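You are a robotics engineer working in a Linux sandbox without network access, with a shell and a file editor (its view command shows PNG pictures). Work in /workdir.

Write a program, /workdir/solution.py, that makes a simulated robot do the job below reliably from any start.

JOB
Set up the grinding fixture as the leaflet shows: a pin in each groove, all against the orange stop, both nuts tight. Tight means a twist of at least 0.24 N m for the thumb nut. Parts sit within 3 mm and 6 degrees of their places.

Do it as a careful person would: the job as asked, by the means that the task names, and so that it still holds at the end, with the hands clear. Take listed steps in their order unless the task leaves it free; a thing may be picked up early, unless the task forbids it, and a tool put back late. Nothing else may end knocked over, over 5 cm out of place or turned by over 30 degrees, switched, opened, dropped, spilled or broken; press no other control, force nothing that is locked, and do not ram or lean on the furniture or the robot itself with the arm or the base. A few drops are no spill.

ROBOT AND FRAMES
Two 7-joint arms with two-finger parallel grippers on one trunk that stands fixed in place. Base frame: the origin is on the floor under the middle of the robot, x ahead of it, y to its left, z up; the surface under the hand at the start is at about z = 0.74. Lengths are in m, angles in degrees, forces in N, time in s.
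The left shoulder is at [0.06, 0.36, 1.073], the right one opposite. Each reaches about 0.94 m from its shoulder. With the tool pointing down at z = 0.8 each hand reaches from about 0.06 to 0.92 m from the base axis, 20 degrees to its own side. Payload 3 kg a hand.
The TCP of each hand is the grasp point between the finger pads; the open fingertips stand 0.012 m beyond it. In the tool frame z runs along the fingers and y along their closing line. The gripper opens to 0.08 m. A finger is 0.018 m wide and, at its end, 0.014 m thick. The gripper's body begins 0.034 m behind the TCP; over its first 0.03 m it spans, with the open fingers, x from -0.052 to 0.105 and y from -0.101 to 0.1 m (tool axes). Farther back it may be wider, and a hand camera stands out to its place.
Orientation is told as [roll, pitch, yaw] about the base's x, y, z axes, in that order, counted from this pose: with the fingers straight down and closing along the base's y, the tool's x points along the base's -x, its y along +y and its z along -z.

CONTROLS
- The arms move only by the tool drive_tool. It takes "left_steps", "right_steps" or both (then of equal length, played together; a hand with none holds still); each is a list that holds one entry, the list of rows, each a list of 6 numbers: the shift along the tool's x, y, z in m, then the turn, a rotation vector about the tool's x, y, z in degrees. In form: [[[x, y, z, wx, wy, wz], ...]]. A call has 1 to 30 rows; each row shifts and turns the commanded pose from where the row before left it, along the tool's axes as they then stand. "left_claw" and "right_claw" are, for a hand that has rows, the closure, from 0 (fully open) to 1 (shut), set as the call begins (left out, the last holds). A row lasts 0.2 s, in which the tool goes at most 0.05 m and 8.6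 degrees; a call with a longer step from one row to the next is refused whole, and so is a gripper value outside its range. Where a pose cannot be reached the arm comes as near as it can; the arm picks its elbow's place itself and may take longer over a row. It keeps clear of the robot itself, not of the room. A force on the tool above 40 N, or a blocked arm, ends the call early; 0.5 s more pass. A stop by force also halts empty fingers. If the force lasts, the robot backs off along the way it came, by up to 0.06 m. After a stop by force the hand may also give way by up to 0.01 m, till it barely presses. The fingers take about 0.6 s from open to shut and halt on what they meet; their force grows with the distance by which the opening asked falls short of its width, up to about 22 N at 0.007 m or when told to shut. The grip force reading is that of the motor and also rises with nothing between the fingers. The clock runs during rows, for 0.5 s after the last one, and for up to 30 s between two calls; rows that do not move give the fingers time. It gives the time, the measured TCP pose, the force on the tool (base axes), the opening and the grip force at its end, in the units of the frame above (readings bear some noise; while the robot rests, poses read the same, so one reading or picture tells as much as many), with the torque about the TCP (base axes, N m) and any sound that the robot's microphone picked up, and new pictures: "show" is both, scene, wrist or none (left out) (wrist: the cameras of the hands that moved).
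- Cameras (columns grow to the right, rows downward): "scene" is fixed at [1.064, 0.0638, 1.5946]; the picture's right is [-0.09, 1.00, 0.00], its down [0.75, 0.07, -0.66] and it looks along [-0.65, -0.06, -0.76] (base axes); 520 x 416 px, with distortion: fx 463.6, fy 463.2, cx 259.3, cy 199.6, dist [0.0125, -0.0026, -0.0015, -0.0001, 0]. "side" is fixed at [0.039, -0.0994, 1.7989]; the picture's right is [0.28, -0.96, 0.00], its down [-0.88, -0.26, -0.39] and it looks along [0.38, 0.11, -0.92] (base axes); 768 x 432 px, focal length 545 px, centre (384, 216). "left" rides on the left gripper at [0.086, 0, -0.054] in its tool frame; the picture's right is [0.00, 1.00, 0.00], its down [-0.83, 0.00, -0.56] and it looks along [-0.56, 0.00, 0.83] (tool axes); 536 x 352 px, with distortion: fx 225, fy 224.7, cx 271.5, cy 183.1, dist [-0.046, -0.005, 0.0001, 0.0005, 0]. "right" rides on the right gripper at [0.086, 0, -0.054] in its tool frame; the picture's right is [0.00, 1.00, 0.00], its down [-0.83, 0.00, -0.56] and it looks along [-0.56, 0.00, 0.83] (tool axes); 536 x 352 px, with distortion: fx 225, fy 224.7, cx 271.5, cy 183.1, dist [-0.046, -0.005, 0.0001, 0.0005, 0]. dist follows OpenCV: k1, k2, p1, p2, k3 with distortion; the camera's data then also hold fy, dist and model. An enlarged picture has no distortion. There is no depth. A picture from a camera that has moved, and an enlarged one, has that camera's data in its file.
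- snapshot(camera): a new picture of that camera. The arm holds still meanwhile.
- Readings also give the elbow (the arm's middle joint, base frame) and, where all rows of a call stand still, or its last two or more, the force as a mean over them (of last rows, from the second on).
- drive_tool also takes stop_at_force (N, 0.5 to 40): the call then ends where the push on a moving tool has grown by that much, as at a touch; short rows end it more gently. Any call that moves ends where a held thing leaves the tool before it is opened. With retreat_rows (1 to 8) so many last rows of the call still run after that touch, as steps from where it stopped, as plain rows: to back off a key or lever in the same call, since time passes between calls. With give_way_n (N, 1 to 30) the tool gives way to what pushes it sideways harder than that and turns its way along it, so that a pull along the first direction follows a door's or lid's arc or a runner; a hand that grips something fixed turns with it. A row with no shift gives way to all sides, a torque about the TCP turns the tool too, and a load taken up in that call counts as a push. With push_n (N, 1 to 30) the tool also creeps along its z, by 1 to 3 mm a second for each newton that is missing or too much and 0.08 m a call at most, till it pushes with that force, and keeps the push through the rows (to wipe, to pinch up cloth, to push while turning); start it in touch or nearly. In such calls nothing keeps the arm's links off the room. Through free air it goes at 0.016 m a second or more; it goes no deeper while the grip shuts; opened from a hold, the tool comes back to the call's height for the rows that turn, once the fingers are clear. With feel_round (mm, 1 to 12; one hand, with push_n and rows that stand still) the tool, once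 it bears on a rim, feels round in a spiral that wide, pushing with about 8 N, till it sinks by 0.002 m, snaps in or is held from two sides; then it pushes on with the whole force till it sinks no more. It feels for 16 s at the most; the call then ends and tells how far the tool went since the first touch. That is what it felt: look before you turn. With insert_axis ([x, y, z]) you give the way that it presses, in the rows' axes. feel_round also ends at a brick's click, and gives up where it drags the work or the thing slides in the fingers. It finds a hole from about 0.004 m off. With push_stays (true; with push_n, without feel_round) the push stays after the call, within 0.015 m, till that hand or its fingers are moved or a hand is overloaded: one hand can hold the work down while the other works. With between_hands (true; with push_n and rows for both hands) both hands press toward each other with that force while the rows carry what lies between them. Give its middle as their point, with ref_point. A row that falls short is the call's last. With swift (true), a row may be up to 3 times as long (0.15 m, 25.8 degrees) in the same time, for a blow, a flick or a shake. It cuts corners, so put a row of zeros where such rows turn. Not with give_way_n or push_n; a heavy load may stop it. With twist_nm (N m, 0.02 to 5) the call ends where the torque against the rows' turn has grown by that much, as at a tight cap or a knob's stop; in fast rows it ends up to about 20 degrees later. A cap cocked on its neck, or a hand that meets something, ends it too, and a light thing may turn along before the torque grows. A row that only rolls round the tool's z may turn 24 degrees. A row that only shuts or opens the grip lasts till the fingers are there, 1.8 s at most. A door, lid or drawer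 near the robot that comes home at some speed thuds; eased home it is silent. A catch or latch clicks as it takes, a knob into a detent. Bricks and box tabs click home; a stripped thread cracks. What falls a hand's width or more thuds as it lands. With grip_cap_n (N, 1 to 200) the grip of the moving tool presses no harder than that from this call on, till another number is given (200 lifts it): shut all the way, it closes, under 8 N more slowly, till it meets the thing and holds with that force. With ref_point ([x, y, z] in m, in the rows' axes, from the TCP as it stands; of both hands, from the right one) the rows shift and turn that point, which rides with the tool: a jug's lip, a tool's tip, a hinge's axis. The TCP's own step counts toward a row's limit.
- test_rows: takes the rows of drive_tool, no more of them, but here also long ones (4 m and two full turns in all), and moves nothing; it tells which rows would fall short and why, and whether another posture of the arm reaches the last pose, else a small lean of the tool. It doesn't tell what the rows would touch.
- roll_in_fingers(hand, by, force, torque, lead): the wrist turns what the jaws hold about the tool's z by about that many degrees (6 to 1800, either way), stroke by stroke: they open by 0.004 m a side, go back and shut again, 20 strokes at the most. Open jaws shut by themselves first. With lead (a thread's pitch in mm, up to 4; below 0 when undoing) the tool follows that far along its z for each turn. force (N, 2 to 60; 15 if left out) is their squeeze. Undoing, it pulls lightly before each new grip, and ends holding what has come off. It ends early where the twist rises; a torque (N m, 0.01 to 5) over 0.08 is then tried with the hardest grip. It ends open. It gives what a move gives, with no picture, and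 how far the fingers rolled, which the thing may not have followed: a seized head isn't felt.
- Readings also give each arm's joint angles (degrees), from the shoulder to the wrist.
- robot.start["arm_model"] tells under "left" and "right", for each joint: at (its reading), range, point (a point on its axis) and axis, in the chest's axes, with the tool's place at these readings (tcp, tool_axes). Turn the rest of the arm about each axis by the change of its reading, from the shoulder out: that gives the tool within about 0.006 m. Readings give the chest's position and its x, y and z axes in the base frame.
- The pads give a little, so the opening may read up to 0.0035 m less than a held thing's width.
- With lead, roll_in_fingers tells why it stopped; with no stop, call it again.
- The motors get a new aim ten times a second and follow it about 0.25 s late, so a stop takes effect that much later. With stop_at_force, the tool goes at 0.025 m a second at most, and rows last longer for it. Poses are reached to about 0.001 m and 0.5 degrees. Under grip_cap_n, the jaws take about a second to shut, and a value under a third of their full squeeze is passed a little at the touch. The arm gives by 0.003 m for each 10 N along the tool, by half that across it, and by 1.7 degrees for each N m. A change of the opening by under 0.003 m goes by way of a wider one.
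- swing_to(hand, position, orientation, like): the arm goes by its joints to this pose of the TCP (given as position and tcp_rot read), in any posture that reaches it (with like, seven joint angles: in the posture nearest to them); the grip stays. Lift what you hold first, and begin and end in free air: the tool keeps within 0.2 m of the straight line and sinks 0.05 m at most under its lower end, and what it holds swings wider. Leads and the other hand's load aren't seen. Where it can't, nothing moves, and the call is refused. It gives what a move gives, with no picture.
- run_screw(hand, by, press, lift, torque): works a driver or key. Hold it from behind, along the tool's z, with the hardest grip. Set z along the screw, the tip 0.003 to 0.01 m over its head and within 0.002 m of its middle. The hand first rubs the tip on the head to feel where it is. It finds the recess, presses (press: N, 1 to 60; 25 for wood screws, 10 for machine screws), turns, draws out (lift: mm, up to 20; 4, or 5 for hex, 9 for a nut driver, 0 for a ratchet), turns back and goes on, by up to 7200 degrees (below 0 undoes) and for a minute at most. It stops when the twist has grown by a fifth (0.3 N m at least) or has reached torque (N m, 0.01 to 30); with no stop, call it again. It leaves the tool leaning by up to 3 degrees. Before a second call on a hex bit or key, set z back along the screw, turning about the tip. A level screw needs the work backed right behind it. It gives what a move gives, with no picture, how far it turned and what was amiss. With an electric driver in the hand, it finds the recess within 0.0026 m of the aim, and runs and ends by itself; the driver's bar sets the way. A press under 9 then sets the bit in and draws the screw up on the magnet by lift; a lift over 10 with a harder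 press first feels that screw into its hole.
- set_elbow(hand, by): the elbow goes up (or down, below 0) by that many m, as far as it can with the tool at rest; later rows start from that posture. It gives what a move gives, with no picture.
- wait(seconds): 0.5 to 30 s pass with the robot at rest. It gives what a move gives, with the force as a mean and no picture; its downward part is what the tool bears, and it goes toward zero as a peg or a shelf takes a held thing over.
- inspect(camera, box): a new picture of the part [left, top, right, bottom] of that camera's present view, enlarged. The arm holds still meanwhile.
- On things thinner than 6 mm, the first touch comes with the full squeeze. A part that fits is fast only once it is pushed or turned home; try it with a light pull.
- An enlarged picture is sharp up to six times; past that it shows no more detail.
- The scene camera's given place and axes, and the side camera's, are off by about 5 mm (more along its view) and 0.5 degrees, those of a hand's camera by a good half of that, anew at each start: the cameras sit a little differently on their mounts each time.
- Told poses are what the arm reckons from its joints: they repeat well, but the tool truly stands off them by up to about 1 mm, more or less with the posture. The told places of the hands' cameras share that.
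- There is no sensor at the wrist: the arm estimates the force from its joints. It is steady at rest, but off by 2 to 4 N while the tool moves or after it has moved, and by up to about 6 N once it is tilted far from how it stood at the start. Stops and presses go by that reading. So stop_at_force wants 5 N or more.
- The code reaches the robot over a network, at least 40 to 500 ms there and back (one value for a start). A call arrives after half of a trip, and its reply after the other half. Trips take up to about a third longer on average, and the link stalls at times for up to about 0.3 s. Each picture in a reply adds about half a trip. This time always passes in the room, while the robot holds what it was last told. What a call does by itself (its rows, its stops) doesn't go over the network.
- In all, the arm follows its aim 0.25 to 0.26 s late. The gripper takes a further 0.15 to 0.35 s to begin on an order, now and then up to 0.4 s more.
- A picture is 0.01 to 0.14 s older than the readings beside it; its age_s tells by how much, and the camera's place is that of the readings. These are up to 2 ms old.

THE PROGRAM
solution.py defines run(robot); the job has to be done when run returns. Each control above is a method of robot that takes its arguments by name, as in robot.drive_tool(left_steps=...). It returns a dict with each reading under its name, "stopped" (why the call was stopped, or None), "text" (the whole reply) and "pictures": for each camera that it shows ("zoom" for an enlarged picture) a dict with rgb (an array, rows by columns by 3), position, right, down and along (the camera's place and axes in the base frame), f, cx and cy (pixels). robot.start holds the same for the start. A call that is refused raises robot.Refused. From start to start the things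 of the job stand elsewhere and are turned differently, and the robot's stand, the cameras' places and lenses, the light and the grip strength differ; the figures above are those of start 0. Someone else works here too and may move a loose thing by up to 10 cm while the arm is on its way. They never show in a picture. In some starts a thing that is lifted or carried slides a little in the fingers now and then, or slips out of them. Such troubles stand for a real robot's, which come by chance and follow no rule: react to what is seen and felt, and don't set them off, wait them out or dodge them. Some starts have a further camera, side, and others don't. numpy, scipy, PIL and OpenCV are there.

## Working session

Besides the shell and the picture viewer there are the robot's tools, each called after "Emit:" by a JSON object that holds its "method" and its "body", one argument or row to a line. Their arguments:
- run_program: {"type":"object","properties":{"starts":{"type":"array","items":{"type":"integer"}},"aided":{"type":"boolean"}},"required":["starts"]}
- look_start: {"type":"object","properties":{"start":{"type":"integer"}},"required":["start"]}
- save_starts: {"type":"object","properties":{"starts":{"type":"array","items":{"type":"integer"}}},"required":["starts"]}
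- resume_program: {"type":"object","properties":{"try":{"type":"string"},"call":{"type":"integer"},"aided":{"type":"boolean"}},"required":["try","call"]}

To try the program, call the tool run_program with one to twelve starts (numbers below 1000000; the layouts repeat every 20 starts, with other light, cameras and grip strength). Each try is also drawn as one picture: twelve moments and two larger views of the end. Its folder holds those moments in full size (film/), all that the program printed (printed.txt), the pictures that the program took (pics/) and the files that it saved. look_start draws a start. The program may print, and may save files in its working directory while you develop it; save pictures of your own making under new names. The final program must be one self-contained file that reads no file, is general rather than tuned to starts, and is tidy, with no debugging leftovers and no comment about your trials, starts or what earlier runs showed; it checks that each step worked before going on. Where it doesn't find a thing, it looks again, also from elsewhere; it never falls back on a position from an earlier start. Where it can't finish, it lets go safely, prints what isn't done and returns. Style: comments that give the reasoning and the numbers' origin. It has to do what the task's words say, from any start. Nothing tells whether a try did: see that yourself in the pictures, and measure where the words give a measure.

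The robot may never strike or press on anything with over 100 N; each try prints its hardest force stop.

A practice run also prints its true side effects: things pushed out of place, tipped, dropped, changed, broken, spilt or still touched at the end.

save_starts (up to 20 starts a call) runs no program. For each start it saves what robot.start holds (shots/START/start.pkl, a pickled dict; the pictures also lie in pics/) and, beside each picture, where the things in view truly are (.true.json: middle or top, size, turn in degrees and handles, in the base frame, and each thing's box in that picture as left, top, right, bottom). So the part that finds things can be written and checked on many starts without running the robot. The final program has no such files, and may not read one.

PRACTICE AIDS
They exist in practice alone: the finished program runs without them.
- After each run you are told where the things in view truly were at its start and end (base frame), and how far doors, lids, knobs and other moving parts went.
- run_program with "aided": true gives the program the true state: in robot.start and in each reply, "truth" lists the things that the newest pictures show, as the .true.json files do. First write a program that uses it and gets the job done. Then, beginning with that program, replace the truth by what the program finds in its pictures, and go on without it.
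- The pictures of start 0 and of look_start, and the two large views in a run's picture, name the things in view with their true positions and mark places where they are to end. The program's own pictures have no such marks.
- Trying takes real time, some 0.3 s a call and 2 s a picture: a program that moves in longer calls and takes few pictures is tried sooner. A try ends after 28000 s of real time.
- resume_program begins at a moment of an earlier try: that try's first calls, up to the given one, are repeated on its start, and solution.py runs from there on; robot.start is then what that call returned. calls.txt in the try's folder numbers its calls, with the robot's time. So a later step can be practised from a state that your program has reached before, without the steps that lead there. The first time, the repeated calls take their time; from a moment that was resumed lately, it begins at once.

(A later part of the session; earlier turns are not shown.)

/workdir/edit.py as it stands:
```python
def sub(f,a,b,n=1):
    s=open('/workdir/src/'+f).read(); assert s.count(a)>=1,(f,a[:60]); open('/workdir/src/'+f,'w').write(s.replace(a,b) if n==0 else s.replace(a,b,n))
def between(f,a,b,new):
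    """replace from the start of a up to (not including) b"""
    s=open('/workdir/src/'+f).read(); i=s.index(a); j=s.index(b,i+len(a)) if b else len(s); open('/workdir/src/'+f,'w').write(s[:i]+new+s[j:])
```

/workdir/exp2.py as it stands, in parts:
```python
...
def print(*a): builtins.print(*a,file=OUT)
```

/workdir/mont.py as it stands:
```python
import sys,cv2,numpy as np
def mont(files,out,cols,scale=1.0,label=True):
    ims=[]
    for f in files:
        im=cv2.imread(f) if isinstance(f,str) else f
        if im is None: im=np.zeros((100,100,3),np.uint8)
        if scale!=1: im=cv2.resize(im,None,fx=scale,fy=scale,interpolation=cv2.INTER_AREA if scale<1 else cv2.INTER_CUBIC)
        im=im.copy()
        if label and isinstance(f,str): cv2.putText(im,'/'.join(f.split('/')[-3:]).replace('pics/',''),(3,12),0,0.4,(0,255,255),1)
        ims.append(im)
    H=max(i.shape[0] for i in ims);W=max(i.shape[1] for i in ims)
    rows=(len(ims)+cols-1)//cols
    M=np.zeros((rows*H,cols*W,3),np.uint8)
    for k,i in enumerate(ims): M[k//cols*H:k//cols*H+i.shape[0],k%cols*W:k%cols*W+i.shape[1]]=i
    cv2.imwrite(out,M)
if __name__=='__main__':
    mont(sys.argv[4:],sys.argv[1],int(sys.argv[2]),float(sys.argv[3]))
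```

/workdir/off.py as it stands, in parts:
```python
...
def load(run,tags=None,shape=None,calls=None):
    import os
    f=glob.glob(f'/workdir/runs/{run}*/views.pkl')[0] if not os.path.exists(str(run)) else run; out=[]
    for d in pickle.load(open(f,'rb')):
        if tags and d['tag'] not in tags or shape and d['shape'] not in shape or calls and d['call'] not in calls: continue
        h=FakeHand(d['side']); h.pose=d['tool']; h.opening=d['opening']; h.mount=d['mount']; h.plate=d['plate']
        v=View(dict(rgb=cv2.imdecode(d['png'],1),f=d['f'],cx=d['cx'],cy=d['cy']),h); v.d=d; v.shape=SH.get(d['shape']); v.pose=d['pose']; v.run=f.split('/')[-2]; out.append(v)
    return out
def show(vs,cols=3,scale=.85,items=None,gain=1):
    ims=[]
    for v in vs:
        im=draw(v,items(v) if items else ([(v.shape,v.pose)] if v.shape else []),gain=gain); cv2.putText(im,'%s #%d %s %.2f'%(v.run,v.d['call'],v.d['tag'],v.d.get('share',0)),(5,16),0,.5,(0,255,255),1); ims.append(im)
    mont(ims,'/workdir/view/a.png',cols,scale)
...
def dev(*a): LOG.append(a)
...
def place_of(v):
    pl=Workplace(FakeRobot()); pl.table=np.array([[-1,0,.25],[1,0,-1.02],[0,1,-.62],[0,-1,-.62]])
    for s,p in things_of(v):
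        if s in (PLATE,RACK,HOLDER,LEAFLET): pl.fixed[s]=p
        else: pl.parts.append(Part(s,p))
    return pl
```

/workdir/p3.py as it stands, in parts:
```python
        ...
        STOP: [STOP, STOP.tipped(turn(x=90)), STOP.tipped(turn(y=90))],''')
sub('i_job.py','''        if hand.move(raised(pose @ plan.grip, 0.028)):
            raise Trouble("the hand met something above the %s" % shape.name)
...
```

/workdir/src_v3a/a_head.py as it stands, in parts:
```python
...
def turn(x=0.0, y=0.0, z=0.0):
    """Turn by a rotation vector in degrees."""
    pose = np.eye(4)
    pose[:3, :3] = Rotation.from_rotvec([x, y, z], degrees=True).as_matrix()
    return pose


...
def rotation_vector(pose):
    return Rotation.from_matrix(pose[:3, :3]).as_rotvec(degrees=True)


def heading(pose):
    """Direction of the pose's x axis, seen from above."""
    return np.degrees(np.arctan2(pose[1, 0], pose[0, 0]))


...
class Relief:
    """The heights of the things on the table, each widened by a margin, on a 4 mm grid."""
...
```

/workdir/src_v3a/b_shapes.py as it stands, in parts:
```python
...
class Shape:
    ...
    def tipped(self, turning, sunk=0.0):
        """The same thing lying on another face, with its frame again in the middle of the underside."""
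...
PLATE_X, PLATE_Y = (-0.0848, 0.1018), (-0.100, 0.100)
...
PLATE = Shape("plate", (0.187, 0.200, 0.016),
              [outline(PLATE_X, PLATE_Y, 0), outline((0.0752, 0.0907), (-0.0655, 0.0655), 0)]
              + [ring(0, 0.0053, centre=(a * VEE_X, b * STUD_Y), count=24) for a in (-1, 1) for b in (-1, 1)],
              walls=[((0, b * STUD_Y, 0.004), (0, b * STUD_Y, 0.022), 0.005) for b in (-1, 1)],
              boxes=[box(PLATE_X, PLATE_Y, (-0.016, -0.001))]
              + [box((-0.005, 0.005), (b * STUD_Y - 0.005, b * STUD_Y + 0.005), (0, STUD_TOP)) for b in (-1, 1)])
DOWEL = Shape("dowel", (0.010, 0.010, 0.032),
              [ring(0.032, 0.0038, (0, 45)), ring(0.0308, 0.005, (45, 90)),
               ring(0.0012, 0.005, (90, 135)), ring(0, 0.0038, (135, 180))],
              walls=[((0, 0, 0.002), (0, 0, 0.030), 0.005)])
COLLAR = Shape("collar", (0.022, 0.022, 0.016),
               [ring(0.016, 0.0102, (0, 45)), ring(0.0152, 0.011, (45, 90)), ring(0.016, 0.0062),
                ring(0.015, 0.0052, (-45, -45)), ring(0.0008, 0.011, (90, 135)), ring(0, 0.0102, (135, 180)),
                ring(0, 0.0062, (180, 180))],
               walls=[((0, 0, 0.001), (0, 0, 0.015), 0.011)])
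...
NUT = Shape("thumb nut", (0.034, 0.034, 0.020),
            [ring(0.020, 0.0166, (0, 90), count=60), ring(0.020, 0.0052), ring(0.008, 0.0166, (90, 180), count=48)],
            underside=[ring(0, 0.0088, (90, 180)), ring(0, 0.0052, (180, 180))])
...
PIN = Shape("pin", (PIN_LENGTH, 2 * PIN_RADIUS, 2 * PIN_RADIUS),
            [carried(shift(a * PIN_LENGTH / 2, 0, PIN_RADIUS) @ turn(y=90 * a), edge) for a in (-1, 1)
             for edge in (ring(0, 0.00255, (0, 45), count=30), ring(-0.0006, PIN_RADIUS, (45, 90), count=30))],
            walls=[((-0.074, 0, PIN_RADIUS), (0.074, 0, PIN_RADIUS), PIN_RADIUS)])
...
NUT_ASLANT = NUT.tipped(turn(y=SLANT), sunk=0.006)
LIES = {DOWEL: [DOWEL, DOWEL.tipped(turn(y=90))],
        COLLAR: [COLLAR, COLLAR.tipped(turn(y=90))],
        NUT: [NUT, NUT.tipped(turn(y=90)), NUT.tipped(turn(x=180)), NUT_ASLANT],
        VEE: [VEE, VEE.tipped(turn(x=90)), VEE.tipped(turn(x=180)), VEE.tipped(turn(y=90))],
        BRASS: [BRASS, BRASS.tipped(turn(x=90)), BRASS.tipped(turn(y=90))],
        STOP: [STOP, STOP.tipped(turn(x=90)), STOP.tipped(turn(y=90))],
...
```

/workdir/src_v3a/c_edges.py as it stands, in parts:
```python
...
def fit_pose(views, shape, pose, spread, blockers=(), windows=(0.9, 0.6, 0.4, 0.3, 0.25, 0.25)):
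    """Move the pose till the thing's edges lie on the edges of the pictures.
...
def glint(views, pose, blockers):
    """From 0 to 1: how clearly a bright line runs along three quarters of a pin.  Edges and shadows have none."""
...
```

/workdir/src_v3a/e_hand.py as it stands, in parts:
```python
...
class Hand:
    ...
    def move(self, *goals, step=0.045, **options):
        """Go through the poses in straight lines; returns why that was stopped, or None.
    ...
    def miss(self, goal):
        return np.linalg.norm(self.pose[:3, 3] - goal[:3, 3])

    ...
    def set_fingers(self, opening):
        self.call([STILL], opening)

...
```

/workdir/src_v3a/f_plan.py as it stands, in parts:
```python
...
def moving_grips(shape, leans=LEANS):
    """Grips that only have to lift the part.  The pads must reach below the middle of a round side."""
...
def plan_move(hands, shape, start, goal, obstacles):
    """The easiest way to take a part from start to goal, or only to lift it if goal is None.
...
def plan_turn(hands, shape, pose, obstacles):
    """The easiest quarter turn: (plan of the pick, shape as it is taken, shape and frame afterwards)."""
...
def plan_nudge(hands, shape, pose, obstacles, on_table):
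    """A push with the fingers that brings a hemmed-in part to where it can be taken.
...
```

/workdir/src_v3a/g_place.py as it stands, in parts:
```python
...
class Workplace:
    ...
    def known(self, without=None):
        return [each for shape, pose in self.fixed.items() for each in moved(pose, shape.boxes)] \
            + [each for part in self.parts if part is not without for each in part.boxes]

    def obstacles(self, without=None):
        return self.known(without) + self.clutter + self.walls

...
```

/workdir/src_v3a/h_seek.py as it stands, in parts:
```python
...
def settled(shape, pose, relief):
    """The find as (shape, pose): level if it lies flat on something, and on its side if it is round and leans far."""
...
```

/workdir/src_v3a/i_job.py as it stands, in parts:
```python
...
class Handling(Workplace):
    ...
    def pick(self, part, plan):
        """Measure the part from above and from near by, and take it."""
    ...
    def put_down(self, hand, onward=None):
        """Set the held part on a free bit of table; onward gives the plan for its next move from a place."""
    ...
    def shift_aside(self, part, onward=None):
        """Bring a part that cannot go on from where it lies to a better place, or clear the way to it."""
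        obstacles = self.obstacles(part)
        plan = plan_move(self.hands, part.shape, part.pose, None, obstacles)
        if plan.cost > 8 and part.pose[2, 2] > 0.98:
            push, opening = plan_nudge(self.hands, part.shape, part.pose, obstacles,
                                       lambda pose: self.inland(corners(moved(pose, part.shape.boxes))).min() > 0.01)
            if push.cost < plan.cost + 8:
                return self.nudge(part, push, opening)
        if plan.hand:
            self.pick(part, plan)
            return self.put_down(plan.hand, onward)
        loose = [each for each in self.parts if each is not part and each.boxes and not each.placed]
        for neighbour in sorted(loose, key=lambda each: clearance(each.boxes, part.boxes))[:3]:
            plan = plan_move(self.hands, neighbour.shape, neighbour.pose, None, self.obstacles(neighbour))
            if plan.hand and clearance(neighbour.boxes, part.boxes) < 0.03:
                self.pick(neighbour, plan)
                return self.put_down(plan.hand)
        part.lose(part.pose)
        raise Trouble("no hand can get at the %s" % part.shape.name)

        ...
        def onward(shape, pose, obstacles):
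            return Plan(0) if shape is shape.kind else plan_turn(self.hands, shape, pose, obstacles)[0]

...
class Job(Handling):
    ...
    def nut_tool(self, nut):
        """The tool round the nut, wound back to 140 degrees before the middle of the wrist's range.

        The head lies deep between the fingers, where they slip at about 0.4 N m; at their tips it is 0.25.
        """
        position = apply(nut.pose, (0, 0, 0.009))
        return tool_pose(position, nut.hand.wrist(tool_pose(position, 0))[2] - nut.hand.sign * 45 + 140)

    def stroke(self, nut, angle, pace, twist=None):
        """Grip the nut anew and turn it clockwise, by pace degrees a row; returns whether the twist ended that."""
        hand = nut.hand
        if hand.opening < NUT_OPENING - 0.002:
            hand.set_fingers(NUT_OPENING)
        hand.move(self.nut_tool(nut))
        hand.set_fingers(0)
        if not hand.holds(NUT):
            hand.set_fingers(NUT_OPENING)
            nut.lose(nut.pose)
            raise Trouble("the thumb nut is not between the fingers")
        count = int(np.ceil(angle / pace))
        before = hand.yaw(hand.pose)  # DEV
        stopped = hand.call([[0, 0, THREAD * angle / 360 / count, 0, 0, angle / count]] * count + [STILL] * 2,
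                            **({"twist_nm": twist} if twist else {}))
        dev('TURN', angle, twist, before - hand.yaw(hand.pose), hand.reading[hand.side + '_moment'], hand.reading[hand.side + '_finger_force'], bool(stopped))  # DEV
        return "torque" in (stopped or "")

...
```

```bash
cd /workdir && cat > t56.py <<'E'
from off import *
run='033_start85'
ds=pickle.load(open(glob.glob(f'/workdir/runs/{run}*/views.pkl')[0],'rb'))
u=sorted(set(d['call'] for d in ds if d['tag']=='seek')); del ds
V=load(run,['seek'],calls=u[:2]); show([V[0],V[3],V[4]],3,0.9,items=seek_items)
v=V[3]; pl=place_of(v); sh,p=settled(LIES[DOWEL][1],v.pose,Relief(pl.known(),0)); print(p[:3,3],heading(p),p[2,2],pl.fixed[PLATE][:3,3],PLATE_X,PLATE_Y)
ob=pl.obstacles(); print(plan_move(pl.hands,sh,p,None,ob).cost, plan_turn(pl.hands,sh,p,ob)[0].cost, plan_nudge(pl.hands,sh,p,ob,lambda q:True)[0].cost)
E
python3 t56.py; grep CLUTTER runs/033_start85/dev.txt | cut -c1-400
```

```text
[0.59 0.1  0.74] -3.448018539406207 1.0 [ 0.63 -0.02  0.76] (-0.0848, 0.1018) (-0.1, 0.1)
inf inf inf
CLUTTER [ 0.38 -0.63] [1.01 0.58] [([95, 40], [11, 15, 12]), ([97, -49], [7, 7, 12]), ([98, -42], [3, 6, 12])]
CLUTTER [ 0.38 -0.63] [1.05 0.58] [([97, 40], [16, 16, 12]), ([99, -51], [7, 15, 12]), ([101, -43], [5, 12, 12]), ([104, -41], [2, 1, 12])]
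CLUTTER [ 0.38 -0.63] [0.96 0.58] [([92, 40], [5, 15, 12]), ([95, -48], [1, 1, 12])]
```

View /workdir/view/a.png

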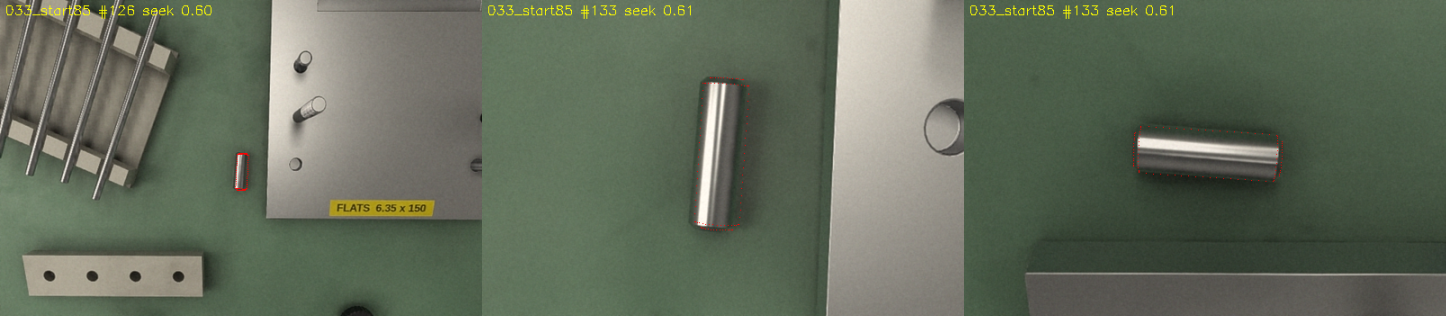

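```bash
cd /workdir && python3 - <<'E'
from edit import *
sub('i_job.py','''        hand.move(self.nut_tool(nut))
        hand.set_fingers(0)
''','''        hand.move(self.nut_tool(nut))
        if hand.miss(self.nut_tool(nut)) > 0.0008:       # held to the stud, the arm was off its commanded pose
            hand.move(self.nut_tool(nut))
        hand.set_fingers(0)
''')
between('i_job.py','''        obstacles = self.obstacles(part)
        plan = plan_move(self.hands, part.shape, part.pose, None, obstacles)''','''        if plan.cost > 8 and part.pose''','''        obstacles, shape = self.obstacles(part), part.shape
        plan = plan_move(self.hands, shape, part.pose, None, obstacles)
        if plan.cost > 8 and shape.kind.round and not shape.round:       # lying on its side, it can be taken by its ends
            across = shape.kind.tipped(turn(z=90) @ turn(*rotation_vector(shape.upright)))
            by_ends = plan_move(self.hands, across, part.pose @ turn(z=-90), None, obstacles)
            if by_ends.cost < plan.cost - 2 and shape is not NUT_ASLANT:
                part.shape, part.pose = across, by_ends.pick
                self.pick(part, by_ends)
                self.put_down(by_ends.hand, onward and (lambda _, pose, boxes: onward(shape, pose @ turn(z=90), boxes)))
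                part.shape, part.pose = shape, part.pose @ turn(z=90)
                return None
''')
E
sed -n 1,86p src/b_shapes.py | grep -n -A24 "def tipped"; cat >> t56.py <<'E'
for kind in (DOWEL,COLLAR,NUT):
    sh=LIES[kind][1]; ac=kind.tipped(turn(z=90)@turn(*rotation_vector(sh.upright))); q=p@turn(z=-90)
    print(ac.size,ac.round,abs(p@sh.upright-q@ac.upright).max(), len(moving_grips(ac)))
    pn=plan_move(pl.hands,ac,q,None,ob); print(pn.cost,pn.hand and (pn.grip[:3,3],pn.hand.side))
E
python3 t56.py | tail -6
f(){ sed -n "$2,$3p" runs/033_start$1/dev.txt | grep -E "$4" | sed -E "s/ J \[.*E \[[^]]*\]//; s/  +/ /g" | cut -c1-${5:-110}; echo; }
f 90 1 2000 "^(FORCED|TROUBLE|LOOK. pin|PLAN pin)" 80 | grep -B3 -A3 "not where" | head -16;  f 60 1 2000 "^(FORCED|TROUBLE|LOOK. (pin|thumb)|PLAN (pin|thumb))" 80 | grep -B3 -E "not where|missed" | head -16
```

```text
61:    def tipped(self, turning, sunk=0.0):
62-        """The same thing lying on another face, with its frame again in the middle of the underside."""
63-        size = np.round(abs(turning[:3, :3]) @ self.size, 6)
64-        upright = shift(z=size[2] / 2 - sunk) @ turning @ shift(z=-self.size[2] / 2)
65-        edges = [carried(upright, edges) for edges in (self.edges, *self.underside)]
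66-        other = Shape(self.name, size - sunk * UP, edges, [(*apply(upright, wall[:2]), wall[2]) for wall in self.walls])
67-        other.kind, other.upright = self, upright
68-        return other
69-
70-    def seen_from(self, eye):
71-        """Points and directions of the edges and contours that face an eye (in the thing's frame)."""
72-        sight = unit(eye - self.edges[:, :3])
73-        facing = np.maximum((sight * self.edges[:, 6:9]).sum(1), (sight * self.edges[:, 9:]).sum(1))
74-        rows = [self.edges[facing > 0.12]]
75-        for start, end, radius in self.walls:
76-            start, end = np.array(start, float), np.array(end, float)
77-            axis = unit(end - start)
78-            toward = eye - start - axis * ((eye - start) @ axis)
79-            near = min(radius / (np.linalg.norm(toward) + 1e-9), 1.0)
80-            for side in (-1, 1):
81-                out = radius * (near * unit(toward) + side * np.sqrt(1 - near ** 2) * np.cross(axis, unit(toward)))
82-                rows.append(straight(start + out, end + out, UP, spacing=max(0.0015, np.linalg.norm(end - start) / 40)))
83-        rows = np.vstack(rows)
84-        return rows[:, :3], rows[:, 3:6]
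85-
[0.01 0.03 0.01] False 0.0 252
0.001382100099114325 (array([0.  , 0.  , 0.01]), 'right')
[0.02 0.02 0.02] False 0.0 252
0.001382100099114325 (array([0.  , 0.  , 0.01]), 'right')
[0.03 0.02 0.03] False 0.0 252
0.001382100099114325 (array([0.  , 0.  , 0.02]), 'right')
TROUBLE the stop slipped out of the fingers
PLAN pin left 1.260 [-69. 0. 7.] lean -0.000 at [572.21 313.74 764.2 ]
LOOK1 pin 0.14382865 [ 0.32 -0.01 -0.2 ][ 0. 0. -0.08]
TROUBLE the pin is not where it was
PLAN pin left 2.383 [-69. 0. 7.] lean -0.000 at [572.4 314.07 763.73]
LOOK1 pin 0.31544486 [-0.44 -0.41 0.02][ 0. -0. -1.28]
LOOK2 pin 1.040 [ 0.23 0. -0.52][ 0. -0. -0.]
--
LOOK2 pin 1.085 [ 0.03 0.12 -0.09][-0. -0. -0.31]
PLAN pin left 2.070 [-69. 0. 7.] lean -0.000 at [569.28 229.24 764.23]
LOOK1 pin 0.2640248 [-0.31 1.47 0.12][ 0. -0. -0.16]
TROUBLE the pin is not where it was
PLAN pin left 2.233 [-71. 0. 7.] lean -0.000 at [568.64 230.07 765.1 ]
LOOK1 pin 0.839 [ 0.04 -0.5 -0.05][-0. -0. 0.43]
LOOK2 pin 0.985 [-0.18 -0.04 0.02][ 0. 0. -0.36]
TROUBLE the pin slipped out of the fingers
PLAN pin left 1.716 [-69. 0. 12.5] lean -0.000 at [800.53 436.2 740. ]
LOOK1 pin 0.023835024 [0.21 2.1 0. ][-0. -0. -1.03]
TROUBLE the pin is not where it was
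PLAN pin left 2.511 [-69. 0. 12.5] lean -0.000 at [546.7 274.65 770.1 ]
LOOK1 pin 0.587 [-0.62 1. -0.04][-0. -0. 0.06]
LOOK2 pin 0.637 [-0.32 -0.88 0.06][ 0. 0. -0.06]
TROUBLE the fingers missed the pin
--
LOOK2 thumb nut 0.690 [ 0.04 0.02 -0.18][ 0. -0. -0.]
PLAN thumb nut left 1.043 [-7. 0. 27.35] lean -20.000 at [380.65 49.27 740. ]
LOOK1 thumb nut 0.237 [ 4.9 4.1 -0. ][-0. -0. -1.47]
TROUBLE the thumb nut is not where it was
```

```bash
cd /workdir && cat > t57.py <<'E'
from off import *
V=load('033_start90',['pick'],['pin']); print([round(float(v.d['share']),2) for v in V])
W=[v for v in V if v.d['share']<0.4][:3]; show(W,3,0.9)
for v in W: print(fit_pose([v],PIN,v.pose,(0.002,0.002,0.0007,0,0,3))[1],glint([v],v.pose,[]),v.grain)
import re
A=[float(m) for f in glob.glob('/workdir/runs/033*/dev.txt') for m in re.findall(r'LOOK1 pin (\S+)',open(f).read())]; print(np.sort(A)[:14],len(A))
E
python3 t57.py
```

```text
[0.14, 0.32, 1.04, 0.71, 0.94, 0.57, 1.0, 1.0, 1.09, 0.26, 0.84, 0.98, 0.93, 1.0]
0.7535211267605634 0.14302826 0.1470795613527298
0.676056338028169 0.35152912 0.14570023536682128
0.7253521126760564 0.29508686 0.14023009359836577
[0.02 0.1  0.14 0.26 0.32 0.47 0.55 0.57 0.59 0.71 0.75 0.76 0.78 0.79] 96
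```

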